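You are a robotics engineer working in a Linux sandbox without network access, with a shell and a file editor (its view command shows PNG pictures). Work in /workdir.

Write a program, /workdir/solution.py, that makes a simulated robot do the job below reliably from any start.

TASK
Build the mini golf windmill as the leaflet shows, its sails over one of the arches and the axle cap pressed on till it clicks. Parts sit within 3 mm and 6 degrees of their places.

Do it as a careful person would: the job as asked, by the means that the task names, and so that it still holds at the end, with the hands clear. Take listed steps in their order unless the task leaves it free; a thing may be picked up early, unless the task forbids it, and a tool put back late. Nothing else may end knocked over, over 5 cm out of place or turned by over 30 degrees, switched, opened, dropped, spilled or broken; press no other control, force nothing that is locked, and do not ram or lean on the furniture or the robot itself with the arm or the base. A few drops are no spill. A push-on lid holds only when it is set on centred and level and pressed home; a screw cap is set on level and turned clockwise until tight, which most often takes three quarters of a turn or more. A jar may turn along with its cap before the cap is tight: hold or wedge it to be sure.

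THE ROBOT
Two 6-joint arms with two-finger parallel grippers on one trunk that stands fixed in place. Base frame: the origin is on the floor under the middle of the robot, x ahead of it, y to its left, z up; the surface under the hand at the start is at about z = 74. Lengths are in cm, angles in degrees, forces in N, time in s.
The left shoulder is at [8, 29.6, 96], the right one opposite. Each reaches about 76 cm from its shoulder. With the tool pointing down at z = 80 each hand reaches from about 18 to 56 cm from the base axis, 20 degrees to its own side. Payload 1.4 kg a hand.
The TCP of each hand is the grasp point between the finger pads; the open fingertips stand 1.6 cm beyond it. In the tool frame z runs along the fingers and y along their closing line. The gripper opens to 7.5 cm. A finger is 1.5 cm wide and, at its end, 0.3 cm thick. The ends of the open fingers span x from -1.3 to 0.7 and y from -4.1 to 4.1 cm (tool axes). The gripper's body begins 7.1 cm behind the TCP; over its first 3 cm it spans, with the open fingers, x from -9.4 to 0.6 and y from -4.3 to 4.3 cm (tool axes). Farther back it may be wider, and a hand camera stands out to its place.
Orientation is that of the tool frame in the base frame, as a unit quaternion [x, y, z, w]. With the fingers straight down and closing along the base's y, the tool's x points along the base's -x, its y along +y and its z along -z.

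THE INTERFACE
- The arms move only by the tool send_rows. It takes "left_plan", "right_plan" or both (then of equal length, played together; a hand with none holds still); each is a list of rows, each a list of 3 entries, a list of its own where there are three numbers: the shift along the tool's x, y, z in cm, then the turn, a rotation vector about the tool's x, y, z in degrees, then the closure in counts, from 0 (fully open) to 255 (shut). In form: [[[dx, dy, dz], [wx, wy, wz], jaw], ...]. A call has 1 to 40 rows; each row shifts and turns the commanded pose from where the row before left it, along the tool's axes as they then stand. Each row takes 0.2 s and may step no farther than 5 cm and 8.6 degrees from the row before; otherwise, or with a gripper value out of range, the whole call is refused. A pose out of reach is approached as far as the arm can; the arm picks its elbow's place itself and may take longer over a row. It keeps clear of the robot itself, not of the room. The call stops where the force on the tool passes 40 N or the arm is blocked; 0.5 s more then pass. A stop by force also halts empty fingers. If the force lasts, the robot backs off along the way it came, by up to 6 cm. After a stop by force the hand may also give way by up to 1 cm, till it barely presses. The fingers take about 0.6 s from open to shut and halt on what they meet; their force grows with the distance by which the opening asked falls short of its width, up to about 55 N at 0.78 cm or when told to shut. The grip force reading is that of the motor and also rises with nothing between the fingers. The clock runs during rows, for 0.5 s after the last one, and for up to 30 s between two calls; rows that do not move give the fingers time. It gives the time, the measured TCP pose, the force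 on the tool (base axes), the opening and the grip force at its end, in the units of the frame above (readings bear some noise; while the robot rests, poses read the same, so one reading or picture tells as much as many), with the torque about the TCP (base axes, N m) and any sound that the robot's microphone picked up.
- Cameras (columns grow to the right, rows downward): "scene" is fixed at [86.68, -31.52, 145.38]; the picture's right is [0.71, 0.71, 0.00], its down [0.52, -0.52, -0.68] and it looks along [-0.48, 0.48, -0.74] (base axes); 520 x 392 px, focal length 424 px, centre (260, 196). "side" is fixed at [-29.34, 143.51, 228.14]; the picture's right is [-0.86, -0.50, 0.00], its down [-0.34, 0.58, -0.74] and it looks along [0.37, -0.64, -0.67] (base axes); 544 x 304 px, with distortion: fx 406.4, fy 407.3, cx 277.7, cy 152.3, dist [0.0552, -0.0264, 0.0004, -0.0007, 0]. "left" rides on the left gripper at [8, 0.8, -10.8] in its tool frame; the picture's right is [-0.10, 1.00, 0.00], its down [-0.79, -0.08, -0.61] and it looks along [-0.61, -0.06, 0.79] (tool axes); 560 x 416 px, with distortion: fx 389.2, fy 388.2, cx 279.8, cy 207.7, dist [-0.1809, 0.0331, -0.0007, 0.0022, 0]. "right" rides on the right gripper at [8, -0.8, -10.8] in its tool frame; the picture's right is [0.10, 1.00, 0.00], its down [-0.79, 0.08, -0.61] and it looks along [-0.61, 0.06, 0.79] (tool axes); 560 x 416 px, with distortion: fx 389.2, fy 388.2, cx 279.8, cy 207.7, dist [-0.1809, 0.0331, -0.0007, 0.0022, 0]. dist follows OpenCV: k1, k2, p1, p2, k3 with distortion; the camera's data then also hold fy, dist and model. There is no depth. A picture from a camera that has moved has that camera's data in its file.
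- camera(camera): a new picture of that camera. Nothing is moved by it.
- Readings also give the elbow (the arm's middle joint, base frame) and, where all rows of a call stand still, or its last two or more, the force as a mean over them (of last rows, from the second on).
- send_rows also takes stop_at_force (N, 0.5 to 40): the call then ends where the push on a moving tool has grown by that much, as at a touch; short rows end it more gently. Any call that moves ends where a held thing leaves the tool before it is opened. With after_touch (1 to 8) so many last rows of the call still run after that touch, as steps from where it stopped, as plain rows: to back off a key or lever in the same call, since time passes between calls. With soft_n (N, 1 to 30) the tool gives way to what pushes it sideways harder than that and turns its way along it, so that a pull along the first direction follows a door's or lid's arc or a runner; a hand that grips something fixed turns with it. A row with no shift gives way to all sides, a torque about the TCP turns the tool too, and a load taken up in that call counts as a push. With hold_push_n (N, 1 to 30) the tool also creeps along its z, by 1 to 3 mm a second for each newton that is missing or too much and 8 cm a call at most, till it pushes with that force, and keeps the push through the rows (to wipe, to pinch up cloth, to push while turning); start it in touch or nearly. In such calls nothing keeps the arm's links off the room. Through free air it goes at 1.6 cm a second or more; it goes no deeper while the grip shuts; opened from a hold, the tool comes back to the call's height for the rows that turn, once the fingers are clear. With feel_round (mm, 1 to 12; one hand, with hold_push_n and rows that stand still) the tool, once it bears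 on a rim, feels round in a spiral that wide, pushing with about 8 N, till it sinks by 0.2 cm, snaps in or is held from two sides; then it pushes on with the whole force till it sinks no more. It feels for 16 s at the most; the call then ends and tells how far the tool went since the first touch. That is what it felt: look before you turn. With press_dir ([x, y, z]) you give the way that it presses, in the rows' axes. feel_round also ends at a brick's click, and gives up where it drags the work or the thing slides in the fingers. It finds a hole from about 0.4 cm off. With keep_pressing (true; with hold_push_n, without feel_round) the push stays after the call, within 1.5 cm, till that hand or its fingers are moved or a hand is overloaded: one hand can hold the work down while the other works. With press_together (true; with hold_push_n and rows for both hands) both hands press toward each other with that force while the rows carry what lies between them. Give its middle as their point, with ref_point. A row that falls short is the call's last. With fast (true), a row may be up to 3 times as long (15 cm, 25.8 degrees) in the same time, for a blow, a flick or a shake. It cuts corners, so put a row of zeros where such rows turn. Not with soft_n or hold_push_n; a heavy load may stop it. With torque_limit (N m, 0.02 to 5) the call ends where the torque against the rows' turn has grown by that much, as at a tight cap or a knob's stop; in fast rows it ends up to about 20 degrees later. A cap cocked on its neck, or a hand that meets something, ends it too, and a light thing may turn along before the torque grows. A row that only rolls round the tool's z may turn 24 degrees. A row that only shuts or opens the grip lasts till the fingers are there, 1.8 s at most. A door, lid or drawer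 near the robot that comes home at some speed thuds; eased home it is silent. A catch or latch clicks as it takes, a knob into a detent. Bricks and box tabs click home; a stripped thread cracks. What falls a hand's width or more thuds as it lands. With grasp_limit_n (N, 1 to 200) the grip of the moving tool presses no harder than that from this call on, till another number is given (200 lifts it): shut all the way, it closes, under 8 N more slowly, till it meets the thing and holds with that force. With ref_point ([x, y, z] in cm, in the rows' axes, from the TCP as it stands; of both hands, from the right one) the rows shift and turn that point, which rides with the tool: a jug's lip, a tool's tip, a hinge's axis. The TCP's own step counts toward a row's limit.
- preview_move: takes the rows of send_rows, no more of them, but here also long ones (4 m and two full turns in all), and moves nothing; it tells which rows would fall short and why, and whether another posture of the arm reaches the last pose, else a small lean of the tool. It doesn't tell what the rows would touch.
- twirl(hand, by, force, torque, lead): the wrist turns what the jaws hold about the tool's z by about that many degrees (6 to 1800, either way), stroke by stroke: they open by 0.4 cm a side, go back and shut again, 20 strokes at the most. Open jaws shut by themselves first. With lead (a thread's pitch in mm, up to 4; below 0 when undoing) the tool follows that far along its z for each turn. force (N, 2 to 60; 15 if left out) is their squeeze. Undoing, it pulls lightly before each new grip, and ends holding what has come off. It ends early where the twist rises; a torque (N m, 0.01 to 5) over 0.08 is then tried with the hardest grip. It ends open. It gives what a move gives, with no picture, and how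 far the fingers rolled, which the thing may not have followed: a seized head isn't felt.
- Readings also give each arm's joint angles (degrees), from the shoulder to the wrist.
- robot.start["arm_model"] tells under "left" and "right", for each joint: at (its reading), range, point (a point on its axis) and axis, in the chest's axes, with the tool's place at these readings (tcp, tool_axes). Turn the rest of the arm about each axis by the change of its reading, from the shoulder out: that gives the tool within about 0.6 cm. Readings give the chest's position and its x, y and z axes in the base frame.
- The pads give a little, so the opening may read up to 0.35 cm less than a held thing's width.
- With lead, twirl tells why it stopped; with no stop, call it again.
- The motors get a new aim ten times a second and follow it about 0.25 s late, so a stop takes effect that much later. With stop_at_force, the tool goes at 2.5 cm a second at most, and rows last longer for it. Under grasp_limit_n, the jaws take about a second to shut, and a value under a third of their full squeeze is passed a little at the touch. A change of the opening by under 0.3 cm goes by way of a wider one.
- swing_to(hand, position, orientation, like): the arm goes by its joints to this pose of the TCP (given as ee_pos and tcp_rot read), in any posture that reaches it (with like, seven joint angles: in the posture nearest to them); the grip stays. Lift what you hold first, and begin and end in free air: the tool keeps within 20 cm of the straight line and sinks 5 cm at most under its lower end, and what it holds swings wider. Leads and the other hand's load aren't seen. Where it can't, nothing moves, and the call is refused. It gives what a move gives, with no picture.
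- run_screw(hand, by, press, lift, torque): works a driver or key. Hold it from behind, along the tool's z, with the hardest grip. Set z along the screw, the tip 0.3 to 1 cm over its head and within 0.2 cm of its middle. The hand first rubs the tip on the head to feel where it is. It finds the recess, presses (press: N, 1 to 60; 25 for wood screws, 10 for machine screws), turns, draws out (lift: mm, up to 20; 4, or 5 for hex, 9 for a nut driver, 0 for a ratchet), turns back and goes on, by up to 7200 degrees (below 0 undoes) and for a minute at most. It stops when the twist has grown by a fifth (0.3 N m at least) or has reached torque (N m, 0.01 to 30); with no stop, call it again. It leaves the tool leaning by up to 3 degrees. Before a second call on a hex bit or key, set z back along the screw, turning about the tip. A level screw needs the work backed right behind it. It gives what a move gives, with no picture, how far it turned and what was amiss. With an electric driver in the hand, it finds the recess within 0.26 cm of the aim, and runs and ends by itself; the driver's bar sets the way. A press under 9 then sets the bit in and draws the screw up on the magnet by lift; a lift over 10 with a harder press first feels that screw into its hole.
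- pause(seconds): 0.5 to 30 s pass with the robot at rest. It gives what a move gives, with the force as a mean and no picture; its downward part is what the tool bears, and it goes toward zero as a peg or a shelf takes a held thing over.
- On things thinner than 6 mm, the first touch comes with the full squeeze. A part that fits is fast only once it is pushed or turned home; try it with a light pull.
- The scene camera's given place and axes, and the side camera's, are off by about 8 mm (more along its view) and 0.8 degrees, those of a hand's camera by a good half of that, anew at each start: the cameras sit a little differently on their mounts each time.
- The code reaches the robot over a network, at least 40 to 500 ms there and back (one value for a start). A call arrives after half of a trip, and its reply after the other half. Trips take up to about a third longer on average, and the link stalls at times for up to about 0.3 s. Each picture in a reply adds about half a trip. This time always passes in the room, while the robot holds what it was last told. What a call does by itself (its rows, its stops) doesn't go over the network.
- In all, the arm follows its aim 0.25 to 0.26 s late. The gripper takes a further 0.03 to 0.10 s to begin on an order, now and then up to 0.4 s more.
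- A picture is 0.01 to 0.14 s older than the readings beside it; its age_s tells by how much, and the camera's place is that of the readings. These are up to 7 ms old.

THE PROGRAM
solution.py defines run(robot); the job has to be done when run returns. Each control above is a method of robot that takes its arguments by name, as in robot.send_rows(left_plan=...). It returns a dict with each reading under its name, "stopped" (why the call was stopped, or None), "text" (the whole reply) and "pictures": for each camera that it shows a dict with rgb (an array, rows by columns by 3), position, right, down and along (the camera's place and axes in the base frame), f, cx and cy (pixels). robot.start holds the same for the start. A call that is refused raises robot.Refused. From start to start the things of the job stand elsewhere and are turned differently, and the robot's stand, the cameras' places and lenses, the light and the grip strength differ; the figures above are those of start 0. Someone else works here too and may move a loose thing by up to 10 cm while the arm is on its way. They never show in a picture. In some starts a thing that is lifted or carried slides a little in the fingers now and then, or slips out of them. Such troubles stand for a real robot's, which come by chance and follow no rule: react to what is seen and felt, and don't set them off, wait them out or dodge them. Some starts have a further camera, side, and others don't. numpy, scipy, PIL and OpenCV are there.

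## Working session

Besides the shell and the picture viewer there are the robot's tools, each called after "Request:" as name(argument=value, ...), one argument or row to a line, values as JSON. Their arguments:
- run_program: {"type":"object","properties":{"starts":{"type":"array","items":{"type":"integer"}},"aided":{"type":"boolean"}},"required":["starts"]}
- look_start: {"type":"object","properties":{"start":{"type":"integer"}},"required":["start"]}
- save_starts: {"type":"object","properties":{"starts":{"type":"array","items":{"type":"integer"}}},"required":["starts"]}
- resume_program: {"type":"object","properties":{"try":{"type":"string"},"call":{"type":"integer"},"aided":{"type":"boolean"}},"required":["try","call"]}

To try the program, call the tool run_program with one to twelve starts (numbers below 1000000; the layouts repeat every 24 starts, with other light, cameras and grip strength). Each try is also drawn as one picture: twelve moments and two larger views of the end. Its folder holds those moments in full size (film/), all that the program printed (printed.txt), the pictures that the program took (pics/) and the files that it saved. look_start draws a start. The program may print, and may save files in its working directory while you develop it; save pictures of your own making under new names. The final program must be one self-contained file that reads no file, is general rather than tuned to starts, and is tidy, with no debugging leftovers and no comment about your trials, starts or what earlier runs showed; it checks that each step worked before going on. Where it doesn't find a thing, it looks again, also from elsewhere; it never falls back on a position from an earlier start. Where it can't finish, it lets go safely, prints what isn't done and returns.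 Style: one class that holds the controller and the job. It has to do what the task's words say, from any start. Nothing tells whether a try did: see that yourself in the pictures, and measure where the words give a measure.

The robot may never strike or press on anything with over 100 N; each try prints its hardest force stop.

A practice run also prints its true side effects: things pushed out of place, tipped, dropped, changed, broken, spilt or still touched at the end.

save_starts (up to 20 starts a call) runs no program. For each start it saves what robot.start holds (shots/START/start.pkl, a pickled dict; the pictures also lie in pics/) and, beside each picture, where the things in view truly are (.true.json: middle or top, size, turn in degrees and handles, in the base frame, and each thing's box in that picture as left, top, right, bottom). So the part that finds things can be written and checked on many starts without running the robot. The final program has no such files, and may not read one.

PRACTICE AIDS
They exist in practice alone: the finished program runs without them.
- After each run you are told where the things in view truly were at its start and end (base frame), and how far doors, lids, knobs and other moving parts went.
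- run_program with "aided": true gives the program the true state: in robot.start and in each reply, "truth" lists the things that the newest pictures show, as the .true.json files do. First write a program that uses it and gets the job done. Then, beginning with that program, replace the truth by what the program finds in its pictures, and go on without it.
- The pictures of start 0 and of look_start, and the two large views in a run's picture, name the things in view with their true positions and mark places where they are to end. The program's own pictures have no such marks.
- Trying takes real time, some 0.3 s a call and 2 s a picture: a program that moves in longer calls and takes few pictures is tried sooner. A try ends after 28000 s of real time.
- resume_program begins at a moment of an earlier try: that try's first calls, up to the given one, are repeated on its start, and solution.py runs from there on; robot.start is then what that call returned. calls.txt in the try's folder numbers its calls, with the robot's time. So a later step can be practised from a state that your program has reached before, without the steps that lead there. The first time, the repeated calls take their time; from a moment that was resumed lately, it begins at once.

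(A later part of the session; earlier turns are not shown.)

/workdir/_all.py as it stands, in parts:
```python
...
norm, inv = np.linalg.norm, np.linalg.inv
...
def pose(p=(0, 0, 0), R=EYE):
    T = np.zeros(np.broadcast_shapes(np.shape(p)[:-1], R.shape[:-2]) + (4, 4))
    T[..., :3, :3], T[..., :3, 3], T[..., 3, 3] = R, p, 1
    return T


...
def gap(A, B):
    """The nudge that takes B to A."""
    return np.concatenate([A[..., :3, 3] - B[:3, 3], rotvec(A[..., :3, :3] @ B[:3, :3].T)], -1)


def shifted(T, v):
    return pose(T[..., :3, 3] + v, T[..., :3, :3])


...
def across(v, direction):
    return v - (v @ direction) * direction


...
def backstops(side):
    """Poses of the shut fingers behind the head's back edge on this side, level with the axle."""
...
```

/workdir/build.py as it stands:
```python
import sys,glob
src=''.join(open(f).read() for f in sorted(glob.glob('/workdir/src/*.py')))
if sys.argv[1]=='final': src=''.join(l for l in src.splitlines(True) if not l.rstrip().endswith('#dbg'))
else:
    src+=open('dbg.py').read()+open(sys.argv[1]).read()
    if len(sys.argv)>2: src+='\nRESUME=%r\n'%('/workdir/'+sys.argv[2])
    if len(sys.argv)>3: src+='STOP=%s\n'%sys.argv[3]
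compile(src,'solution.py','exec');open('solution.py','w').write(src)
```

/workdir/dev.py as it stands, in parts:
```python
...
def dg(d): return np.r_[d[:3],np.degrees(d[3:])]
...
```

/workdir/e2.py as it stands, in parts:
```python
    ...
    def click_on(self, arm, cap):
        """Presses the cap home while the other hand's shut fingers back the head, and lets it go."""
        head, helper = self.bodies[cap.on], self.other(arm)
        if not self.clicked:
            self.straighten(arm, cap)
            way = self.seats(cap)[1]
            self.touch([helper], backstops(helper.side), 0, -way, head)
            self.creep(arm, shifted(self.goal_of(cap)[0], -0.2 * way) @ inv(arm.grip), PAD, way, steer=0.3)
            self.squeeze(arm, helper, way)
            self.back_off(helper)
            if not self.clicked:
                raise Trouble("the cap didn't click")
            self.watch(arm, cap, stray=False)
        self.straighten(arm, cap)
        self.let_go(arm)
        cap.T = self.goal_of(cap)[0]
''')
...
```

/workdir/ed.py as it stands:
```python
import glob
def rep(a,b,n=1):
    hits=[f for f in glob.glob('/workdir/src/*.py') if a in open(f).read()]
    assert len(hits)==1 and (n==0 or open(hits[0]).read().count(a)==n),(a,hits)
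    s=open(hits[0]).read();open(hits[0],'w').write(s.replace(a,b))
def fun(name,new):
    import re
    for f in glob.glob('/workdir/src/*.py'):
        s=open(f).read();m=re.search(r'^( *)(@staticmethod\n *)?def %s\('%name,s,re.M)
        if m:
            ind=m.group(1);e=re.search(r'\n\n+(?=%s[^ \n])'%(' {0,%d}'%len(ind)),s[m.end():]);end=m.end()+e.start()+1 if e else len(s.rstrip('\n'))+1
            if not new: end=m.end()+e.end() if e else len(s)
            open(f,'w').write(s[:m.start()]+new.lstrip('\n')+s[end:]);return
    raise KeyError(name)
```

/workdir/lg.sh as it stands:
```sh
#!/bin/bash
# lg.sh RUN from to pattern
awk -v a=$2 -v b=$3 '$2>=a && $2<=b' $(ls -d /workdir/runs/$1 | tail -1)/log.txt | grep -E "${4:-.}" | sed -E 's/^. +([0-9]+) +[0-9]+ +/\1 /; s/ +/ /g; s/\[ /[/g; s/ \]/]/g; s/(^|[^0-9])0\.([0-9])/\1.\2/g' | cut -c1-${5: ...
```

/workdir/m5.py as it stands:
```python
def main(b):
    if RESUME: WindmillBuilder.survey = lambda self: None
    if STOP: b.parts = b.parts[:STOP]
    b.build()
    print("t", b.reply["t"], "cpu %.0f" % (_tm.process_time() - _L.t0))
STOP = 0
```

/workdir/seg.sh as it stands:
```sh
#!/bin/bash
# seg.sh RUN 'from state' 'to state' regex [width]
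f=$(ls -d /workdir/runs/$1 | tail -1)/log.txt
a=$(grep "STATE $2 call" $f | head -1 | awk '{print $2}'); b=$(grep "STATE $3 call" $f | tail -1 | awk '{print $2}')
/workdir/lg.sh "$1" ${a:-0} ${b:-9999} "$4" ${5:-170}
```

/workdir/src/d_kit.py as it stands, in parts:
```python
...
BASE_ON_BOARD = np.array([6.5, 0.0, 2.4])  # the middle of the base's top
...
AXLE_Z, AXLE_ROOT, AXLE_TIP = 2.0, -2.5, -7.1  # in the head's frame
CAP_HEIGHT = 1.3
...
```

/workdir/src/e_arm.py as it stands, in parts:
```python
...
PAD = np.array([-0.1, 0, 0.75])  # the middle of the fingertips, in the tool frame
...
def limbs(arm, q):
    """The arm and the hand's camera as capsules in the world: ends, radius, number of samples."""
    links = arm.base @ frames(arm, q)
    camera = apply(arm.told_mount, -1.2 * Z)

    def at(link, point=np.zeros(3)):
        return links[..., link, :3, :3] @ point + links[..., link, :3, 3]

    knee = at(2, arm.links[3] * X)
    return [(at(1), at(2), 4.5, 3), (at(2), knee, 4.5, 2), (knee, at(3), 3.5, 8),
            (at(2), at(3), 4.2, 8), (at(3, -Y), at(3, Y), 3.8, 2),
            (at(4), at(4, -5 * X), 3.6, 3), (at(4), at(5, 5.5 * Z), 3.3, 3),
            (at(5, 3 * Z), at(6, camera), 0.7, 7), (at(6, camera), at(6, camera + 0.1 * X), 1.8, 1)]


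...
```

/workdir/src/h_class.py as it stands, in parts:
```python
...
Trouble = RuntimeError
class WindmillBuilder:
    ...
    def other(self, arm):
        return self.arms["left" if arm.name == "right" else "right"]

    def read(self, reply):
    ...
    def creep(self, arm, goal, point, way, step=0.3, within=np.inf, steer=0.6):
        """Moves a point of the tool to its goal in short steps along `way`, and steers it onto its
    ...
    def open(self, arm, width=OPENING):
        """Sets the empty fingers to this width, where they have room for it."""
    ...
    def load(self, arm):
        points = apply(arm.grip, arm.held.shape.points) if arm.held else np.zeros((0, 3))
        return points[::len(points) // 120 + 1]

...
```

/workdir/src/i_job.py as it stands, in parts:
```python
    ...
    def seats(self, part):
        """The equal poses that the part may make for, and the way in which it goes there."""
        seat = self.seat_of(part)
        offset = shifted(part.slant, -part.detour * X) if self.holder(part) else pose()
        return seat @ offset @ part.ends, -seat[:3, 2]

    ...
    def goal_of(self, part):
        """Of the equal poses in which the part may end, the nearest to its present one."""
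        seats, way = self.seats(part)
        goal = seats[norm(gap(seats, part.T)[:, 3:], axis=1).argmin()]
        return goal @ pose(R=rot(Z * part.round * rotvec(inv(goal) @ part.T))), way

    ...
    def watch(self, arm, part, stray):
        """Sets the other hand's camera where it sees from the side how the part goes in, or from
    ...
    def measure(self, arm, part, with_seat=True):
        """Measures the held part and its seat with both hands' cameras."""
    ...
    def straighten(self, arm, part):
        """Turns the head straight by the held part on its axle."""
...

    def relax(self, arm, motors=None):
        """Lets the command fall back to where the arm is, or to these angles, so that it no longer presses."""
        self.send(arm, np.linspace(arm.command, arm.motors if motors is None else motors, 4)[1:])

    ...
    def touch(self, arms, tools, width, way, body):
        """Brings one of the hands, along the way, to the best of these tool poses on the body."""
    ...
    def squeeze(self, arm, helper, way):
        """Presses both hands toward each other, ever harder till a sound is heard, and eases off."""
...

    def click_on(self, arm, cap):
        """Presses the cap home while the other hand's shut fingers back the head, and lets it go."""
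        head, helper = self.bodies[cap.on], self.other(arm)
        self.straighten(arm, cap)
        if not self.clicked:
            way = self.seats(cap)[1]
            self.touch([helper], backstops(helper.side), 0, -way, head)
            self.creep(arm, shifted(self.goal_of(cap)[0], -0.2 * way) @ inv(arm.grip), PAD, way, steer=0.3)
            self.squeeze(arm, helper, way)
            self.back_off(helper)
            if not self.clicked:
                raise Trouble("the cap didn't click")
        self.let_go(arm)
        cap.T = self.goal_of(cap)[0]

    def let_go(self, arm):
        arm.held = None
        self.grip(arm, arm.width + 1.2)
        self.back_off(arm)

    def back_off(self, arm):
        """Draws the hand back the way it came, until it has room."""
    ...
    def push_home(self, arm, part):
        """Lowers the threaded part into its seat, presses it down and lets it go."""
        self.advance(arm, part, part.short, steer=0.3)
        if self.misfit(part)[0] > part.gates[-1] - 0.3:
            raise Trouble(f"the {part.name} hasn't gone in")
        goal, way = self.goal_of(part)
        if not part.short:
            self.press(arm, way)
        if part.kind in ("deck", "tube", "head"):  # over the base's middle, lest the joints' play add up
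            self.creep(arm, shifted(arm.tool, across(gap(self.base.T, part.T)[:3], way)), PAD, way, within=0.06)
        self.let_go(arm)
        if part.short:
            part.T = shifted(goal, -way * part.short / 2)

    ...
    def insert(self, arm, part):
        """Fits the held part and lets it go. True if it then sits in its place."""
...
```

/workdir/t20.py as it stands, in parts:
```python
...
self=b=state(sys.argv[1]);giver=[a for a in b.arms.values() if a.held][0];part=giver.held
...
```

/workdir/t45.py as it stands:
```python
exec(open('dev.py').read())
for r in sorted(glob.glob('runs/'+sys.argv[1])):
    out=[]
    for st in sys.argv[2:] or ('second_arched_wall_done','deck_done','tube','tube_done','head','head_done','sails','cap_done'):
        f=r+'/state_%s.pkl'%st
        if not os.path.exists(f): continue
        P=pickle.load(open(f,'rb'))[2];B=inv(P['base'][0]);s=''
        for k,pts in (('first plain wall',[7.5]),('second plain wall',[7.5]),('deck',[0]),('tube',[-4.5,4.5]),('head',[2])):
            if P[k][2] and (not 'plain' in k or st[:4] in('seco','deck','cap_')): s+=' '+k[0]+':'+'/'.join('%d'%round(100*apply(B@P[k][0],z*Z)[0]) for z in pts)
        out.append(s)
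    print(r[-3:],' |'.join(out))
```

```bash
cd /workdir; python3 t45.py '044*' head_done spacer_done sails_done cap cap_done; ./seg.sh '044_start168' 'sails done' 'xx' 'measure|sits|STRAI|squeeze|SOUND|inspect|SKEW|touch|travel' 200 | tail -50
```

```text
168  d:15 t:13/17 h:16 | d:16 t:14/25 h:29 | d:10 t:10/26 h:25 | d:16 t:17/31 h:31 | f:36 s:22 d:33 t:37/39 h:42
169  d:12 t:14/16 h:14 | d:15 t:21/31 h:36 | d:18 t:21/36 h:41 | d:25 t:25/41 h:44 | f:-5 s:13 d:14 t:25/41 h:45
171  d:-3 t:0/6 h:15 | d:0 t:1/14 h:15 | d:-2 t:4/13 h:15 | d:3 t:4/15 h:16 | f:2 s:-1 d:-1 t:11/25 h:29
172  d:5 t:2/5 h:12 | d:42 t:38/39 h:35 | d:41 t:42/39 h:44 | d:25 t:24/20 h:20 | f:24 s:13 d:22 t:24/26 h:26
174  d:6 t:9/14 h:16 | d:5 t:9/20 h:20 | d:7 t:11/19 h:18 | d:6 t:6/16 h:17 | f:-5 s:-20 d:3 t:7/15 h:11
175  d:-1 t:1/8 h:7 | d:1 t:1/14 h:19 | d:1 t:1/10 h:13 | d:2 t:2/11 h:11 | f:8 s:5 d:4 t:8/22 h:24
176  d:0 t:0/7 h:14 | d:-6 t:-8/6 h:6 | d:-5 t:-7/16 h:19 | d:16 t:12/36 h:37 | f:29 s:1 d:14 t:22/35 h:39
178  d:10 t:10/11 h:9 | d:11 t:11/23 h:27 | d:13 t:11/37 h:29 | d:12 t:8/28 h:28 | f:11 s:3 d:13 t:19/28 h:34
179  d:-2 t:1/5 h:10 | d:6 t:5/20 h:13 | d:-1 t:0/4 h:10 | d:1 t:-1/3 h:4 | f:4 s:31 d:2 t:10/26 h:29
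182  d:4 t:5/7 h:9 | d:8 t:1/9 h:9 | d:1 t:5/15 h:13 | f:3 s:-4 d:1 t:6/9 h:5
183  d:5 t:6/13 h:10 | d:6 t:7/19 h:22 | d:7 t:17/29 h:29 | d:-4 t:1/14 h:15 | f:-3 s:8 d:10 t:18/28 h:33
191  d:-7 t:-8/-8 h:2 | d:-3 t:-6/4 h:7 | d:25 t:26/29 h:26 | d:26 t:25/28 h:26 | f:21 s:6 d:17 t:26/38 h:45
824 inspect deck .98/302 [-.02 -.01 .02 .21 -.15 .06]
824 inspect tube .00/53 [-.02 .03 -.02 -.35 -.83 .1]
824 inspect head .88/97 [.03 .04 .02 -.16 .04 .17]
824 inspect spacer .00/11 [-.01 .01 0. -.35 1.08 2.63]
824 inspect sails .97/679 [-0. .02 -.01 .13 -0. .01]
824 SKEW -.9
825 travel left 1.8 1 18 [10. -5. 100. 62. 0. 0.] [-13.45 26.31 28.52]
828 travel right 1.8 1 27 [53.89 47.96 84.1 50.38 8.42 -80.61] [-12.81 -8.88 4.81]
843 travel right 1.8 1 37 [54.98 30.25 115.83 -45.08 47.56 53.05] [-4.09 -.15 21.51]
845 travel left 1.8 1 21 [-6.93 -.39 106.02 44.28 33.89 85.57] [-5.29 10.87 27.39]
849 measure cap .98/57 .92/97 [-3.05 -.02 -.65 -.03 1.73 -.22] slid [.07 -.01 -0. 1.06 .68 .31] on [6.75 -.02 19.58] 
858 measure cap .98/59 .95/98 [-1.87 .07 .28 -0. .05 -.37] slid [.01 0. -.05 .44 -.15 -.07] on [6.76 -.02 19.58] 
867 measure cap 1.00/62 .94/95 [-1.23 -0. .11 0. -.01 -.15] slid [0. -.01 .03 -.2 0. -.14] on [6.76 -.01 19.57] 
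875 measure cap .98/61 .95/91 [-.64 -.02 .02 .02 -1.13 -.1] slid [-0. .01 -.03 -.09 -.23 -.08] on [6.85 -.01 19.58] 
875 STRAIGHTEN cap -2.081736491420194
879 measure cap .98/59 .94/91 [-.22 -.02 0. -.02 -1.35 -2.37] slid [-.02 -0. .09 -.39 .04 -.09] on [6.81 0. 19.6] 
879 STRAIGHTEN cap -2.20657565897185
886 measure cap .96/61 .97/88 [-.16 -.01 -.01 -.06 -2.38 -3.46] slid [.01 -0. -.02 -.71 -1.39 -.19] on [6.78 .06 19.59] 
886 touch head left .654417252041616 [.32 -.88 -.34]
888 travel left 1.8 2 13 [-5.89 44.6 70.79 17.32 58.03 36.75] [11.97 2.68 21.46]
900 squeeze 3 [-.1 .1 .2] [6.1 .8 -.3] [-1.09 -.01 21.56] [9.91 2.49 21.51]
901 squeeze 6 [-3. -.5 -1.2] [6.2 .7 0.] [-1.04 -.04 21.59] [9.9 2.47 21.5]
902 squeeze 9 [-5.3 -2.5 -.6] [2.3 -.5 -1.] [-1.02 .03 21.58] [9.89 2.45 21.53]
903 squeeze 12 [-6.8 -3. 0.] [9.3 -.1 -.8] [-1.02 .1 21.61] [9.78 2.41 21.63]
904 squeeze 15 [-7.7 -4.1 -.2] [5.9 .5 -1.1] [-.94 .11 21.64] [9.8 2.38 21.68]
905 squeeze 18 [-9.4 -4.4 -1.2] [10.7 .7 1.2] [-.92 .09 21.58] [9.75 2.41 21.54]
906 squeeze 21 [-8.5 -2. -1.3] [10. .4 0.] [-.89 .02 21.55] [9.72 2.41 21.57]
907 SOUND heard: snap
907 squeeze 24 [-12.5 -5.7 -1.2] [12.9 1.4 -1.] [-.75 .05 21.6] [9.67 2.37 21.53]
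908 squeeze 0 [-3.3 -.8 -1.9] [-2.5 .1 -1.9] [-.88 .17 21.54] [9.92 2.56 21.66]
909 squeeze 0 [-.8 0. .3] [-3.3 .3 -2.] [-.94 .22 21.55] [10. 2.6 21.64]
915 sits cap 1.00/43 [-.23 .04 4.11] skew 1.4 
916 travel right 1.8 2 22 [-10. -5. 100. 62. 0. 0.] [-13.52 -44.23 28.41]
918 travel left 1.8 2 21 [10. -5. 100. 62. 0. 0.] [-13.49 26.33 28.52]
921 travel left 1.8 1 12 [-16.42 10.99 92.65 48.89 16.64 -71.34] [-5.9 1.08 28.18]
925 travel left 1.8 1 3 [-16.94 6.62 96.81 47.19 16.28 -71.92] [-7.27 1.2 28.84]
929 travel left 1.8 1 25 [-13.8 2.77 110.54 35.14 10.76 65.93] [-4.37 12.52 22.85]
932 inspect base .95/323 [.02 -.04 -.03 -.03 -.16 .06]
932 inspect first plain wall .00/48 [-.05 .07 .01 .27 .45 .51]
932 inspect second plain wall .98/81 [-0. .04 .05 -.02 -.06 .04]
932 inspect first arched wall .00/29 [.03 .05 .05 0. .18 .81]
932 inspect second arched wall .99/93 [-.03 .03 -.01 .14 .29 -.09]
932 inspect deck .99/285 [-.03 .03 .04 .03 .18 -.13]
932 inspect tube .00/51 [.03 0. -.03 -.17 -.24 .53]
932 inspect head .00/38 [.05 -.04 .03 -1.04 -.32 .21]
932 inspect spacer .00/6 [.19 -.09 -.04 -0. .43 .24]
932 inspect sails .89/629 [.03 .01 -.03 .04 .03 .12]
932 inspect cap .96/102 [0. .01 .06 -.04 -4.74 -.92]
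932 SKEW 3.4
933 travel left 1.8 1 18 [10. -5. 100. 62. 0. 0.] [-13.48 26.32 28.51]
```

```bash
cd /workdir; cat > /tmp/e.py <<'EOF'
import sys; sys.path.insert(0,'/workdir')
from ed import *
rep('(at(2), at(3), 4.2, 8)','(at(2), at(3), 4.5, 8)')
rep('''        if part.kind in ("deck", "tube", "head"):  # over the base's middle, lest the joints' play add up
            self.creep(arm, shifted(arm.tool, across(gap(self.base.T, part.T)[:3], way)), PAD, way, within=0.06)
''','''        if part.kind in ("deck", "tube", "head"):
            self.centre(arm, part, way)
''')
rep('''    def relax(self, arm, motors=None):''','''    def centre(self, arm, part, way):
        """Moves the seated part plumb over its place on the base, lest the joints' play add up."""
        offset = across(gap(self.base.T @ part.seat, part.T)[:3], Z)
        self.creep(arm, shifted(arm.tool, offset + 0.05 * across(Z, way)), PAD, way, within=0.06)
        self.log("centre", part.name, offset, gap(self.base.T @ part.seat, part.T)[:2])  #dbg

    def relax(self, arm, motors=None):''')
fun('click_on','''
    def click_on(self, arm, cap):
        """Presses the cap home while the other hand's shut fingers back the head. Then it draws the
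        mill, which the pushes have left leaning, upright again and lets go."""
        head, helper = self.bodies[cap.on], self.other(arm)
        self.straighten(arm, cap)
        way = self.seats(cap)[1]
        if not self.clicked:
            self.touch([helper], backstops(helper.side), 0, -way, head)
            self.creep(arm, shifted(self.goal_of(cap)[0], -0.2 * way) @ inv(arm.grip), PAD, way, steer=0.3)
            self.squeeze(arm, helper, way)
            self.back_off(helper)
            if not self.clicked:
                raise Trouble("the cap didn't click")
        self.centre(arm, cap, -way)
        arm.way_out = -way
        self.let_go(arm)
        cap.T = self.goal_of(cap)[0]
''')
EOF
python3 /tmp/e.py; for n in 168 169 191 176; do grep "STATE sails done" runs/044_start$n/log.txt; done; python3 build.py m5.py runs/044_start169/state_sails_done.pkl
```

```text
1  809    64 STATE sails done call 809 t 893.7
1  913    76 STATE sails done call 913 t 1108.8
1  955    67 STATE sails done call 955 t 1007.5
1  959    67 STATE sails done call 959 t 940.3
```

Request:
resume_program(
  try="044_start169",
  call=913,
  aided=true,
)

```text
start 169: the program ran to its end; ended at 1263 s after 105 calls; force stops 0; side effects: none; picture: runs/045_start169/film.png
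truly, at the start (base frame, cm): plain mill wall middle [47.0, 12.0, 80.0], turned 0.0 degrees; arched mill wall middle [28.5, 9.0, 78.7], turned -90.0 degrees; plain mill wall middle [47.0, 6.0, 80.0], turned 0.0 degrees; arched mill wall middle [34.5, 9.0, 78.7], turned -90.0 degrees; mill deck middle [48.0, -30.5, 76.0], turned -90.0 degrees; tower tube middle [31.4, -2.3, 79.1], turned 89.0 degrees; mill head middle [29.2, -9.5, 78.9], turned -90.0 degrees; cork spacer middle [32.1, -17.8, 75.4], turned 10.0 degrees; sail cross middle [32.5, -30.0, 75.5], turned -90.0 degrees; yellow axle cap middle [24.2, -4.1, 75.2], turned 98.0 degrees; windmill base middle [45.5, -11.0, 75.5], turned -90.0 degrees; windmill work board middle [39.0, -11.0, 75.5], turned -90.0 degrees; green long-sleeved shirt middle [38.1, 30.1, 76.6], its own corners (two of the hem, then the upper outer ends) [[33.5, 29.5, 74.3], [33.0, 33.9, 74.1], [40.6, 36.2, 75.6], [46.0, 26.5, 74.4]], the middle of its top edge [41.4, 39.9, 74.2], 17% lying open; red t-shirt middle [35.2, -53.0, 76.2], its own corners (two of the hem, then the upper outer ends) [[30.1, -55.4, 74.3], [35.6, -52.4, 74.2], [38.4, -59.2, 74.1], [30.8, -41.5, 74.1]], the middle of its top edge [39.7, -49.5, 74.2], 22% lying open; windmill leaflet middle [68.6, -15.5, 87.3], turned -99.0 degrees; folded t-shirt middle [61.1, -50.0, 77.1], turned -89.0 degrees
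truly, at the end (base frame, cm): plain mill wall middle [45.5, -7.2, 80.2], turned 0.0 degrees; arched mill wall middle [42.4, -11.0, 80.1], turned -90.0 degrees; plain mill wall middle [45.6, -14.8, 80.2], turned 0.0 degrees; arched mill wall middle [48.8, -11.0, 80.1], turned -90.0 degrees; mill deck middle [45.6, -11.0, 85.3], turned -90.0 degrees; tower tube middle [45.7, -11.0, 89.0], turned 29.0 degrees; mill head middle [43.3, -11.0, 95.3], turned -91.0 degrees; cork spacer middle [42.3, -10.9, 95.4], turned -91.0 degrees; sail cross middle [40.6, -10.9, 95.4], turned 89.0 degrees; yellow axle cap middle [38.9, -10.9, 95.5], turned 89.0 degrees; green long-sleeved shirt middle [38.1, 30.1, 76.6], its own corners (two of the hem, then the upper outer ends) [[33.5, 29.5, 74.3], [33.0, 33.9, 74.1], [40.6, 36.2, 75.6], [46.0, 26.5, 74.4]], the middle of its top edge [41.4, 39.9, 74.2], 17% lying open; red t-shirt middle [35.2, -53.0, 76.2], its own corners (two of the hem, then the upper outer ends) [[30.1, -55.4, 74.3], [35.6, -52.4, 74.2], [38.4, -59.2, 74.1], [30.8, -41.5, 74.1]], the middle of its top edge [39.7, -49.5, 74.2], 22% lying open; windmill base middle [45.5, -11.0, 75.5], turned -90.0 degrees; folded t-shirt middle [61.1, -50.0, 77.1], turned -89.0 degrees; folded t-shirt middle [61.0, -50.9, 75.0], turned -91.0 degrees; windmill work board middle [39.0, -11.0, 75.5], turned -90.0 degrees
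SOUND heard: snap
SKEW 0.8
The windmill is built.
t 1263.1 cpu 6
```

```bash
cd /workdir; ./lg.sh 045_start169 0 999 'measure|squeeze 0|centre|sits|STRAI' 220; ./lg.sh 045_start169 78 95 'creep|centre' 200; python3 build.py m5.py runs/044_start168/state_sails_done.pkl
```

```text
28 measure cap .96/55 .86/89 [-2.95 -.04 -.03 -.01 -.55 .79] slid [.01 .01 -.05 -.9 1.15 .57] on [6.76 .02 19.52] est-true [.07 -.04 -0.] true [-3. .1 21.5] tilt 90 yaw 89.0
35 measure cap .94/52 .93/88 [-1.87 -.05 .28 -.01 -.69 .49] slid [.01 -.01 -.09 -.14 .49 .14] on [6.78 .03 19.51] est-true [.06 .07 -.01] true [-1.9 0. 21.8] tilt 90 yaw 89.0
44 measure cap .93/55 .99/79 [-1.2 .06 .14 -0. -.1 -.19] slid [.02 .01 .04 .07 -.22 .07] on [6.78 .04 19.5] est-true [.03 -.01 -.05] true [-1.2 .2 21.7] tilt 89 yaw 88.0
52 measure cap .93/55 .99/78 [-.44 .01 .06 -.01 -.23 -.35] slid [.01 -0. -0. .32 .04 .04] on [6.87 .02 19.53] est-true [-0. .01 -.05] true [-.3 .1 21.7] tilt 89 yaw 88.0
75 squeeze 0 [-3.3 1.2 1.1] [-1.7 -.7 0.] [-.68 .55 21.7] [10.24 -2.51 21.49]
76 squeeze 0 [-2.7 .8 .5] [2.5 -.3 1.2] [-.7 .53 21.82] [10.36 -2.49 21.44]
81 centre cap [-.72 -.31 0.] [-.01 -.02]
86 sits cap 1.00/47 [-.12 .05 1.77] skew .8 est-true [.17 -.05 -.02] true [-.1 .1 21.5] tilt 90 yaw 89.0
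78 creep [-.45 -.15 .1 .25 .03 .34] lag [.01 .01 -.01 -1.02 .22 .35] [.2 -1. .2]
79 creep [-.25 -.05 .08 .46 -.02 .46] lag [-.06 .02 .03 -.93 .13 .43] [.1 -1.4 -.6]
80 creep [-.2 -.03 .09 .46 -.02 .46] lag [-.16 .02 .08 -1.01 .1 .42] [.7 -.6 -.3]
81 creep [-.01 -.02 .04 .8 -.03 .2] lag [-.09 .01 .09 -.74 .06 .15] [.5 .5 -.8]
81 centre cap [-.72 -.31 0.] [-.01 -.02]
```

Request:
resume_program(
  try="044_start168",
  call=809,
  aided=true,
)

```text
start 168: the program ran to its end; ended at 1040 s after 109 calls; force stops 0; side effects: none; picture: runs/046_start168/film.png
truly, at the start (base frame, cm): plain mill wall middle [57.0, 32.0, 80.0], turned 0.0 degrees; arched mill wall middle [38.5, 29.0, 78.7], turned -90.0 degrees; plain mill wall middle [57.0, 26.0, 80.0], turned 0.0 degrees; arched mill wall middle [44.5, 29.0, 78.7], turned -90.0 degrees; mill deck middle [58.0, -10.5, 76.0], turned -90.0 degrees; tower tube middle [32.1, 30.2, 78.8], turned -145.0 degrees; mill head middle [39.2, 10.5, 78.9], turned -90.0 degrees; cork spacer middle [29.3, 22.8, 74.8], turned 83.0 degrees; sail cross middle [41.7, -12.0, 75.5], turned -84.0 degrees; yellow axle cap middle [36.2, 0.1, 75.2], turned -117.0 degrees; green long-sleeved shirt middle [48.1, 50.1, 76.6], its own corners (two of the hem, then the upper outer ends) [[43.5, 49.5, 74.3], [43.0, 53.9, 74.1], [50.6, 56.2, 75.6], [56.0, 46.5, 74.4]], the middle of its top edge [51.4, 59.9, 74.2], 17% lying open; windmill work board middle [49.0, 9.0, 75.5], turned -90.0 degrees; red t-shirt middle [45.2, -33.0, 76.2], its own corners (two of the hem, then the upper outer ends) [[40.1, -35.3, 74.3], [45.6, -32.4, 74.2], [48.4, -39.2, 74.1], [40.8, -21.5, 74.1]], the middle of its top edge [49.7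, -29.5, 74.2], 22% lying open; windmill base middle [55.5, 9.0, 75.5], turned -90.0 degrees
truly, at the end (base frame, cm): plain mill wall middle [55.6, 12.8, 80.2], turned 0.0 degrees; arched mill wall middle [52.4, 8.9, 80.1], turned -90.0 degrees; plain mill wall middle [55.6, 5.2, 80.2], turned 0.0 degrees; arched mill wall middle [58.8, 9.0, 80.1], turned -90.0 degrees; mill deck middle [55.7, 8.9, 85.3], turned -90.0 degrees; tower tube middle [55.7, 8.9, 89.0], turned 175.0 degrees; mill head middle [53.4, 8.8, 95.3], turned -89.0 degrees; cork spacer middle [52.4, 8.8, 95.4], turned 91.0 degrees; sail cross middle [50.7, 8.8, 95.4], turned 91.0 degrees; yellow axle cap middle [49.0, 8.8, 95.5], turned 91.0 degrees; red t-shirt middle [45.2, -33.0, 76.2], its own corners (two of the hem, then the upper outer ends) [[40.1, -35.3, 74.3], [45.6, -32.4, 74.2], [48.4, -39.2, 74.1], [40.8, -21.5, 74.1]], the middle of its top edge [49.7, -29.5, 74.2], 22% lying open; green long-sleeved shirt middle [48.1, 50.1, 76.6], its own corners (two of the hem, then the upper outer ends) [[43.5, 49.5, 74.3], [43.0, 53.9, 74.1], [50.6, 56.2, 75.6], [56.0, 46.5, 74.4]], the middle of its top edge [51.4, 59.9, 74.2], 17% lying open; windmill work board middle [49.0, 9.0, 75.5], turned -90.0 degrees; windmill base middle [55.5, 9.0, 75.5], turned -90.0 degrees; folded t-shirt middle [71.1, -30.0, 77.1], turned -89.0 degrees; folded t-shirt middle [71.0, -30.8, 75.0], turned -91.0 degrees
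SOUND heard: snap
SKEW -1.2
The windmill is built.
t 1040.1 cpu 6
```

```bash
cd /workdir; ./lg.sh 046_start168 0 999 'measure|squeeze|centre|sits|STRAI' 220; ./lg.sh 046_start168 79 95 'creep|centre|send' 200
```

```text
27 measure cap .97/59 .92/97 [-3.09 .07 -.67 -.03 1.99 -.24] slid [.09 .01 -.11 .85 .48 .19] on [6.74 -.05 19.58] est-true [-.02 .04 0.] true [-3.1 -.1 20.9] tilt 89 yaw 91.0
36 measure cap .99/57 .95/100 [-1.79 .05 .15 0. -.1 -.1] slid [-0. -0. -.03 .16 -.21 -0.] on [6.76 -.06 19.58] est-true [0. .01 -0.] true [-1.8 -.1 21.7] tilt 91 yaw 92.0
45 measure cap .96/59 .96/99 [-1.18 -.02 .15 -0. .05 .2] slid [-.01 -.01 .02 -.13 .02 -.05] on [6.74 -.06 19.58] est-true [0. .04 0.] true [-1.2 -.2 21.7] tilt 91 yaw 92.0
53 measure cap .95/57 .97/94 [-.59 .01 .03 .01 -.66 .71] slid [.03 -0. -.03 -.25 .24 -.03] on [6.85 -.05 19.58] est-true [.03 -.02 -.05] true [-.5 -.1 21.7] tilt 91 yaw 92.0
70 squeeze 3 [-2.3 -1.9 .9] [-.6 .8 -1.1] [-.98 -.32 21.63] [9.94 2.61 21.59]
71 squeeze 6 [-4.3 -1.6 2.4] [2.3 .2 1.2] [-.92 -.36 21.58] [9.94 2.55 21.68]
72 squeeze 9 [-6.6 -3.7 0.] [8.1 1. 2.] [-.82 -.34 21.67] [9.99 2.48 21.67]
73 squeeze 12 [-9. -4.8 .5] [8.7 2.1 1.5] [-.77 -.35 21.63] [9.98 2.43 21.67]
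74 squeeze 15 [-9.2 -4.8 .7] [9.7 1.8 1.5] [-.7 -.32 21.66] [10.02 2.42 21.64]
75 squeeze 18 [-10.8 -4.4 0.] [10.7 2.3 2.3] [-.67 -.36 21.65] [9.96 2.39 21.64]
76 squeeze 21 [-12. -5.7 .4] [6.7 2.1 .6] [-.58 -.39 21.67] [9.91 2.36 21.58]
77 squeeze 0 [-3.5 -1.6 .8] [4. .9 .7] [-.65 -.3 21.65] [10.14 2.5 21.76]
78 squeeze 0 [-2.4 -1.5 .4] [.6 1.5 .3] [-.69 -.26 21.66] [10.21 2.54 21.75]
85 centre cap [-.46 .07 0.] [-.02 .04]
90 sits cap .93/46 [-.05 .09 2.87] skew -.5 est-true [.08 -.02 .06] true [0. -.2 21.5] tilt 90 yaw 91.0
79 send left 3 lag [-.01 .34 -.2 .62 .82 .24] F [-4.3 .2 .2] w .0 None
79 creep [-.46 .07 .05 0. 0. 0.] lag [.03 -.04 -.03 -0. -0. -0.] [-1. -.9 1.1]
80 send right 1 lag [.1 -.14 .09 -.69 .82 .38] F [1.6 2. 0.] w 2.68 None
80 creep [-.3 .01 .02 -.28 .14 -.18] lag [.04 -.11 .38 .88 -.51 -.75] [1.6 2. 0.]
81 send right 1 lag [.05 -.35 .31 -.69 .65 .49] F [1.4 2. -.3] w 2.68 None
81 creep [-.16 -.05 .05 -.18 .19 -.08] lag [0. -.16 .42 1. -.47 -.64] [1.4 2. -.3]
82 send right 1 lag [.04 -.29 .05 -.5 .67 .49] F [3. 2.5 -1.7] w 2.68 None
82 creep [-.01 .03 .08 -.18 .19 -.07] lag [.06 -.1 .48 1.01 -.48 -.66] [3. 2.5 -1.7]
83 send right 1 lag [.07 -.31 -0. -.5 .68 .49] F [3. 3. -1.5] w 2.68 None
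83 creep [-.01 .04 .08 -.18 .19 -.07] lag [.05 -.07 .53 1.06 -.52 -.65] [3. 3. -1.5]
84 send right 1 lag [.05 -.34 .11 -.76 .5 .4] F [.6 -.5 -1.6] w 2.68 None
84 creep [-.02 .04 .06 -.17 .13 .07] lag [.04 -.05 .56 1.12 -.62 -.48] [.6 -.5 -1.6]
85 send right 1 lag [.08 -.35 .1 -.79 .51 .4] F [1.3 .7 -2.8] w 2.68 None
85 creep [-.02 .04 .05 -.17 .13 .07] lag [.03 -.03 .59 1.16 -.65 -.47] [1.3 .7 -2.8]
85 centre cap [-.46 .07 0.] [-.02 .04]
86 send right 2 lag [.03 -.4 -.06 .12 .4 .54] F [-.3 .4 -2.2] w 3.87 None
87 send right 4 lag [.12 -.27 -.08 -.57 .63 .73] F [2.9 2.6 -1.1] w 3.87 None
92 send right 25 lag [.07 .14 -.41 .78 -.31 -.39] F [-2.1 1. -1.8] w 3.87 None
94 send left 18 lag [.08 -.08 .05 .63 -.75 -.53] F [2.3 .1 1.4] w .0 None
95 send left 2 lag [.01 -.06 .03 .39 -.62 -.51] F [1.4 -.4 .5] w 7.49 None
```

```bash
cd /workdir; cat > /tmp/e.py <<'EOF'
import sys; sys.path.insert(0,'/workdir')
from ed import *
rep('''        self.centre(arm, cap, -way)
''','''        self.watch(arm, cap, stray=False)
        self.centre(arm, cap, -way)
        self.measure(arm, cap)  #tmp #dbg
''')
EOF
python3 /tmp/e.py; python3 build.py m5.py runs/044_start168/state_sails_done.pkl
```

```text
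(no output)
```

Request:
resume_program(
  try="044_start168",
  call=809,
  aided=true,
)

```text
start 168: the program ran to its end; ended at 1043 s after 109 calls; force stops 0; side effects: none; picture: runs/047_start168/film.png
truly, at the start (base frame, cm): plain mill wall middle [57.0, 32.0, 80.0], turned 0.0 degrees; arched mill wall middle [38.5, 29.0, 78.7], turned -90.0 degrees; plain mill wall middle [57.0, 26.0, 80.0], turned 0.0 degrees; arched mill wall middle [44.5, 29.0, 78.7], turned -90.0 degrees; mill deck middle [58.0, -10.5, 76.0], turned -90.0 degrees; tower tube middle [32.1, 30.2, 78.8], turned -145.0 degrees; mill head middle [39.2, 10.5, 78.9], turned -90.0 degrees; cork spacer middle [29.3, 22.8, 74.8], turned 83.0 degrees; sail cross middle [41.7, -12.0, 75.5], turned -84.0 degrees; yellow axle cap middle [36.2, 0.1, 75.2], turned -117.0 degrees; green long-sleeved shirt middle [48.1, 50.1, 76.6], its own corners (two of the hem, then the upper outer ends) [[43.5, 49.5, 74.3], [43.0, 53.9, 74.1], [50.6, 56.2, 75.6], [56.0, 46.5, 74.4]], the middle of its top edge [51.4, 59.9, 74.2], 17% lying open; windmill work board middle [49.0, 9.0, 75.5], turned -90.0 degrees; red t-shirt middle [45.2, -33.0, 76.2], its own corners (two of the hem, then the upper outer ends) [[40.1, -35.3, 74.3], [45.6, -32.4, 74.2], [48.4, -39.2, 74.1], [40.8, -21.5, 74.1]], the middle of its top edge [49.7, -29.5, 74.2], 22% lying open; windmill base middle [55.5, 9.0, 75.5], turned -90.0 degrees
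truly, at the end (base frame, cm): plain mill wall middle [55.6, 12.8, 80.2], turned 0.0 degrees; arched mill wall middle [52.4, 9.0, 80.1], turned -90.0 degrees; plain mill wall middle [55.6, 5.2, 80.2], turned 0.0 degrees; arched mill wall middle [58.7, 9.0, 80.1], turned -90.0 degrees; mill deck middle [55.7, 8.9, 85.3], turned -90.0 degrees; tower tube middle [55.7, 8.9, 89.0], turned 175.0 degrees; mill head middle [53.4, 8.9, 95.3], turned -89.0 degrees; cork spacer middle [52.4, 8.9, 95.4], turned 91.0 degrees; sail cross middle [50.7, 8.8, 95.4], turned 90.0 degrees; yellow axle cap middle [49.0, 8.8, 95.5], turned 91.0 degrees; red t-shirt middle [45.2, -33.0, 76.2], its own corners (two of the hem, then the upper outer ends) [[40.1, -35.3, 74.3], [45.6, -32.4, 74.2], [48.4, -39.2, 74.1], [40.8, -21.5, 74.1]], the middle of its top edge [49.7, -29.5, 74.2], 22% lying open; green long-sleeved shirt middle [48.1, 50.1, 76.6], its own corners (two of the hem, then the upper outer ends) [[43.5, 49.5, 74.3], [43.0, 53.9, 74.1], [50.6, 56.2, 75.6], [56.0, 46.5, 74.4]], the middle of its top edge [51.4, 59.9, 74.2], 17% lying open; windmill work board middle [49.0, 9.0, 75.5], turned -90.0 degrees; windmill base middle [55.5, 9.0, 75.5], turned -90.0 degrees; folded t-shirt middle [71.1, -30.0, 77.1], turned -89.0 degrees; folded t-shirt middle [71.0, -30.8, 75.0], turned -91.0 degrees
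SOUND heard: snap
SKEW -1.2
The windmill is built.
t 1043.3 cpu 7
```

```bash
cd /workdir; ./lg.sh 047_start168 50 999 'measure|squeeze 0|centre|sits|STRAI|travel|observer' 220
```

```text
50 measure cap .95/58 .91/91 [-.32 -.03 -.03 -0. .33 -.55] slid [-.02 -0. .01 .26 -.35 -.05] on [6.76 -.08 19.55] est-true [.07 .07 -.01] true [-.4 -.3 21.5] tilt 91 yaw 92.0
52 travel left 1.8 2 15 [-5.95 42.4 75.85 10.95 56.89 33.53] [11.83 2.74 21.45]
72 squeeze 0 [-.9 .9 1.2] [2.9 .3 -.8] [-.94 -.33 21.49] [9.71 2.66 21.63]
73 squeeze 0 [-.9 0. .6] [1.9 -.1 0.] [-.95 -.29 21.53] [9.78 2.68 21.64]
75 travel left 1.8 1 18 [10. -5. 100. 62. 0. 0.] [-13.47 26.33 28.51]
78 travel left 1.8 1 20 [-9.72 .93 103.99 44.84 31.15 80.12] [-5.31 9.72 27.33]
79 observer left [-.2 .9 .4] side [-.02 .85 .52]
82 measure cap .98/59 .97/91 [.03 .01 -.03 -0. .34 -.06] slid [0. .01 -0. -.38 -.51 -.11] on [6.75 -.08 19.57] est-true [.01 .03 .05] true [0. -.2 21.4] tilt 91 yaw 91.0
85 centre cap [-.17 .07 0.] [-.04 -.01]
88 measure cap .93/61 .97/93 [.03 0. -.02 -.01 .68 -.09] slid [-.02 -.02 .06 .16 .05 -.01] on [6.73 -.08 19.58] est-true [-.03 .03 .06] true [0. -.2 21.4] tilt 91 yaw 91.0
93 sits cap 1.00/75 [-.01 0. 1.01] skew -.4 est-true [.01 .03 .02] true [0. -.2 21.5] tilt 90 yaw 91.0
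94 travel right 1.8 2 27 [-10. -5. 100. 62. 0. 0.] [-13.51 -44.24 28.4]
96 travel left 1.8 1 30 [-27.04 9.49 96.32 42.56 -.02 -99.39] [-5.06 -3.09 27.6]
100 travel left 1.8 1 6 [-18.21 6.96 101.4 40.03 13.81 -74.55] [-6.39 .58 26.88]
104 travel left 1.8 1 9 [7.41 18.21 104.88 35.73 55.52 -75.18] [-3.38 10.01 26.42]
108 travel left 1.8 1 18 [10. -5. 100. 62. 0. 0.] [-13.49 26.32 28.53]
```

```bash
cd /workdir; cat > t48.py <<'EOF'
exec(open('dev.py').read())
print(AXLE_ROOT,CAP_HEIGHT,AXLE_Z,BASE_ON_BOARD)
for r in sorted(glob.glob('runs/'+sys.argv[1])):
    s=''
    for st in sys.argv[2:]:
        f=r+'/state_%s.pkl'%st
        if not os.path.exists(f): continue
        P=pickle.load(open(f,'rb'))[2];s+=' %s'%dg(gap(P['base'][0],pose(BASE_ON_BOARD)))
    print(r[5:],s)
EOF
python3 t48.py '04[4-7]*' head_done cap_done; sed -n 1,76p src/d_kit.py
```

```text
-2.5 1.3 2.0 [6.5 0.  2.4]
044_start168  [ 0.01 -0.03  0.03  0.06 -0.2   0.06] [-0.19 -0.09  0.03 -0.1   0.06 -1.61]
044_start169  [ 0.    0.01  0.05 -0.14 -0.21  0.02] [ 0.02  0.01  0.03 -0.09 -0.4   0.47]
044_start171  [ 0.    0.01  0.04 -0.03 -0.22  0.03] [ 0.01 -0.02  0.03 -0.17 -0.23 -0.07]
044_start172  [ 0.02  0.01  0.02 -0.02 -0.09  0.07] [-0.17 -0.09  0.03 -0.1   0.11 -0.57]
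044_start174  [ 0.02 -0.01  0.03  0.04 -0.13  0.12] [ 0.13 -0.05  0.01 -0.28 -0.36 -0.59]
044_start175  [ 0.01 -0.04  0.04 -0.01 -0.3  -0.02] [ 0.02  0.06  0.04  0.02 -0.25  0.52]
044_start176  [ 0.11 -0.01  0.03 -0.07 -0.24 -0.05] [ 0.02 -0.04  0.03  0.07 -0.34 -0.18]
044_start178  [ 0.01 -0.01  0.02 -0.18 -0.06 -0.03] [ 0.01  0.02  0.01 -0.25 -0.13 -0.42]
044_start179  [-0.02  0.02  0.04  0.11 -0.2   0.24] [ 0.01  0.04  0.01 -0.13 -0.33  0.33]
044_start182  [-0.    0.01  0.04 -0.13 -0.1  -0.01] [ 0.06  0.01 -0.01  0.27 -0.29  0.05]
044_start183  [-0.    0.04  0.03 -0.1  -0.08 -0.09] [-0.01  0.02 -0.01 -0.24 -0.25  0.28]
044_start191  [ 0.05 -0.04  0.02 -0.13 -0.1  -0.15] [ 0.04 -0.07  0.07  0.14 -0.6  -0.25]
045_start169  [ 0.03  0.02  0.03 -0.07 -0.4   0.5 ]
046_start168  [ 0.1  -0.07  0.01  0.05 -0.43  0.22]
047_start168  [ 0.11 -0.06  0.01  0.08 -0.44  0.22]
# ---------------------------------------------------------------- the kit

TABLE = 74.0  # in the robot's base frame
BOARD_HALF, BOARD_TOP = np.array([15.0, 27.0]), 0.6
BASE_ON_BOARD = np.array([6.5, 0.0, 2.4])  # the middle of the base's top
WALL_HEIGHT, WALL_Y, ARCH_X = 7.5, 3.8, 3.2
AXLE_Z, AXLE_ROOT, AXLE_TIP = 2.0, -2.5, -7.1  # in the head's frame
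CAP_HEIGHT = 1.3
CAP_OVER = pose(CAP_HEIGHT * Z, turn(X, 180))  # swaps the cap's ends


def block(x, y, half_x, half_y, top):
    outline = mirrored([[half_x - 0.25, -half_y], [half_x, 0.25 - half_y], [half_x, half_y - 0.25],
                        [half_x - 0.25, half_y]])
    return prism(outline + [x, y], BOARD_TOP, top, "z", "wood", smooth=True)


def ring(radius, bore, low, high, colour, inside="hole"):
    marks = [(circle(0, 0, bore, 16 if bore < 1 else 28), inside, end) for end in (-1, 1)]
    return prism(circle(0, 0, radius), low, high, "z", colour, marks=marks, smooth=True)


def base_plate(x, y, top):
    marks = [(rect(x, y + side * WALL_Y, 1.6, 0.33), "hole", 1) for side in (-1, 1)]
    marks.append((rect(x, y, 6.99, 0.15), "any", 1))
    return prism(rect(x, y, 7, 9.5), top - 1.8, top, "z", "green", "wood", marks)


def make_shapes():
    board = [prism(rect(0, 0, *BOARD_HALF), 0, BOARD_TOP, "z", "board"), block(8, 20, 5.5, 6, 2.2),
             block(-7.5, 20, 5.5, 6.2, 2.6), block(-7.5, 1.5, 2.8, 2.8, 3.1)]
    deck_marks = [(rect(0, y, 1.25, 0.37), "any", end) for y in (-WALL_Y, WALL_Y) for end in (-1, 1)]
    plain = mirrored([[1.35, -1.1], [1.55, -0.9], [1.55, 0], [4.8, 0], [4.8, 7.5], [3.75, 7.5],
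                      [3.55, 7.3], [3.55, 3.75], [2.85, 3.75], [2.85, 7.3], [2.65, 7.5], [1.2, 7.5],
                      [1.2, 8.5], [1.0, 8.7]])
    bow = [[2.5 * np.sin(a), 3.2 + 2.5 * np.cos(a)] for a in np.radians([0.1, 30, 60, 90])]
    arch = mirrored(bow + [[2.5, 0], [3.25, 0], [3.45, 0.2], [3.45, 3.78], [4.15, 3.78],
                           [4.15, 0.2], [4.35, 0], [5.4, 0], [5.4, 7.48]])
    blade = np.array([[0.8, -0.73], [8.25, -0.73], [8.25, 2.42], [3.4, 2.04], [0.8, 0.62]])
    blades = [prism(blade @ turn(Z, a)[:2, :2].T, 0, 0.6, "z", "white", "flute")
              for a in (0, 90, 180, 270)]
    gable = [[-2.48, 0], [2.48, 0], [2.48, 3.55], [0, 5.6], [-2.48, 3.55]]
    card = (-0.3, 0.3)
    return {
        "stand": make_shape([prism(rect(0, 0, 16.5, 43), 80, 86, "z", "finger")], 1.5,
                            [box((-16.5, 16.5), (-43, 43), (80, 86)), box((-4, 4), (-4, 4), (0, 156))]),
        "board": make_shape(board, 0.5),
        "board with base": make_shape(board + [base_plate(*BASE_ON_BOARD)], 0.5),
        "base": make_shape([base_plate(0, 0, 0)], 0.5),
        "plain wall": make_shape([prism(plain, *card, "y", "card", "flute")], 0.4,
                                 [box((-4.8, 4.8), card, (0, 7.5)), box((-1.2, 1.2), card, (7, 8.7)),
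                                  box((-1.55, 1.55), card, (-1.1, 1))]),
        "arched wall": make_shape([prism(arch, *card, "x", "red", "flute")], 0.4,
                                  [box(card, (-5.4, 5.4), (5, 7.5)), box(card, (2.5, 5.4), (0, 7)),
                                   box(card, (-5.4, -2.5), (0, 7))]),
        "deck": make_shape([prism(rect(0, 0, 5, 6), 0, 0.6, "z", "card", "flute", deck_marks),
                            prism(circle(0, 0, 1.89), 0.6, 2.4, "z", "cork", smooth=True, rims=(-1,)),
                            prism(circle(0, 0, 1.65), 2.75, 2.8, "z", "cork", smooth=True, rims=(1,))]),
        "tube": make_shape([ring(2.25, 1.93, -4.5, 4.5, "grey", "any")]),
        "head": make_shape([prism(gable, AXLE_ROOT, 2.5, "x", "red"),
                            prism(circle(0, AXLE_Z, 0.4, 12), AXLE_TIP + 0.1, AXLE_ROOT, "x", "wood",
                                  smooth=True),
                            prism(circle(0, 0, 1.89), -1.6, 0, "z", "cork", smooth=True, rims=()),
                            prism(circle(0, 0, 1.65), -2, -1.95, "z", "cork", smooth=True, rims=(-1,))],
                           0.3),
        "spacer": make_shape([ring(1.2, 0.43, -0.8, 0.8, "cork")], 0.25),
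        "sails": make_shape(blades + [ring(1.4, 0.44, 0.6, 1.8, "blue"),
                                      prism(circle(0, 0, 1.1), 0, 0.6, "z", "white", smooth=True,
                                            rims=())]),
        "cap": make_shape([prism(circle(0, 0, 1.4), 0, CAP_HEIGHT, "z", "yellow", smooth=True)], 0.25),
    }


SHAPES = make_shapes()
```

```bash
cd /workdir; cat > /tmp/e.py <<'EOF'
import sys; sys.path.insert(0,'/workdir')
from ed import *
rep('''            self.centre(arm, part, way)
''','''            self.centre(arm, part)
''')
fun('centre','''
    def centre(self, arm, part):
        """Moves the seated part plumb over its place on the base, lest the joints' play add up."""
        out, offset = -self.seats(part)[1], across(gap(self.base.T @ part.seat, part.T)[:3], Z)
        self.creep(arm, shifted(arm.tool, offset), PAD, out, within=0.06)
        arm.way_out = out
        self.log("centre", part.name, offset, gap(self.base.T @ part.seat, part.T)[:2])  #dbg
''')
fun('click_on','''
    def click_on(self, arm, cap):
        """Presses the cap home while the other hand's shut fingers back the head. Then it draws the
        mill, which the pushes have left leaning, upright again and lets go."""
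        head, helper = self.bodies[cap.on], self.other(arm)
        self.straighten(arm, cap)
        if not self.clicked:
            way = self.seats(cap)[1]
            self.touch([helper], backstops(helper.side), 0, -way, head)
            self.creep(arm, shifted(self.goal_of(cap)[0], -0.2 * way) @ inv(arm.grip), PAD, way, steer=0.3)
            self.squeeze(arm, helper, way)
            self.back_off(helper)
            if not self.clicked:
                raise Trouble("the cap didn't click")
            self.watch(arm, cap, stray=False)
        for _ in range(2):
            self.centre(arm, cap)
            self.measure(arm, cap)
        self.let_go(arm)
''')
EOF
python3 /tmp/e.py; python3 build.py m5.py runs/044_start168/state_sails_done.pkl
```

```text
(no output)
```

Request:
resume_program(
  try="044_start168",
  call=809,
  aided=true,
)

```text
start 168: the program ran to its end; ended at 1049 s after 118 calls; force stops 0; side effects: none; picture: runs/048_start168/film.png
truly, at the start (base frame, cm): plain mill wall middle [57.0, 32.0, 80.0], turned 0.0 degrees; arched mill wall middle [38.5, 29.0, 78.7], turned -90.0 degrees; plain mill wall middle [57.0, 26.0, 80.0], turned 0.0 degrees; arched mill wall middle [44.5, 29.0, 78.7], turned -90.0 degrees; mill deck middle [58.0, -10.5, 76.0], turned -90.0 degrees; tower tube middle [32.1, 30.2, 78.8], turned -145.0 degrees; mill head middle [39.2, 10.5, 78.9], turned -90.0 degrees; cork spacer middle [29.3, 22.8, 74.8], turned 83.0 degrees; sail cross middle [41.7, -12.0, 75.5], turned -84.0 degrees; yellow axle cap middle [36.2, 0.1, 75.2], turned -117.0 degrees; green long-sleeved shirt middle [48.1, 50.1, 76.6], its own corners (two of the hem, then the upper outer ends) [[43.5, 49.5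, 74.3], [43.0, 53.9, 74.1], [50.6, 56.2, 75.6], [56.0, 46.5, 74.4]], the middle of its top edge [51.4, 59.9, 74.2], 17% lying open; windmill work board middle [49.0, 9.0, 75.5], turned -90.0 degrees; red t-shirt middle [45.2, -33.0, 76.2], its own corners (two of the hem, then the upper outer ends) [[40.1, -35.3, 74.3], [45.6, -32.4, 74.2], [48.4, -39.2, 74.1], [40.8, -21.5, 74.1]], the middle of its top edge [49.7, -29.5, 74.2], 22% lying open; windmill base middle [55.5, 9.0, 75.5], turned -90.0 degrees
truly, at the end (base frame, cm): plain mill wall middle [55.6, 12.8, 80.2], turned 0.0 degrees; arched mill wall middle [52.4, 8.9, 80.1], turned -90.0 degrees; plain mill wall middle [55.6, 5.2, 80.2], turned 0.0 degrees; arched mill wall middle [58.8, 8.9, 80.1], turned -90.0 degrees; mill deck middle [55.7, 8.9, 85.3], turned -90.0 degrees; tower tube middle [55.7, 8.9, 89.0], turned 174.0 degrees; mill head middle [53.4, 8.9, 95.3], turned -90.0 degrees; cork spacer middle [52.4, 8.9, 95.4], turned 90.0 degrees; sail cross middle [50.7, 8.9, 95.4], turned 90.0 degrees; yellow axle cap middle [49.0, 8.9, 95.5], turned 90.0 degrees; red t-shirt middle [45.2, -33.0, 76.2], its own corners (two of the hem, then the upper outer ends) [[40.1, -35.3, 74.3], [45.6, -32.4, 74.2], [48.4, -39.2, 74.1], [40.8, -21.5, 74.1]], the middle of its top edge [49.7, -29.5, 74.2], 22% lying open; green long-sleeved shirt middle [48.1, 50.1, 76.6], its own corners (two of the hem, then the upper outer ends) [[43.5, 49.5, 74.3], [43.0, 53.9, 74.1], [50.6, 56.2, 75.6], [56.0, 46.5, 74.4]], the middle of its top edge [51.4, 59.9, 74.2], 17% lying open; windmill work board middle [49.0, 9.0, 75.5], turned -90.0 degrees; windmill base middle [55.5, 9.0, 75.5], turned -90.0 degrees; folded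 t-shirt middle [71.1, -30.0, 77.1], turned -89.0 degrees; folded t-shirt middle [71.0, -30.8, 75.0], turned -91.0 degrees
SOUND heard: snap
SKEW -0.5
The windmill is built.
t 1049.2 cpu 6
```

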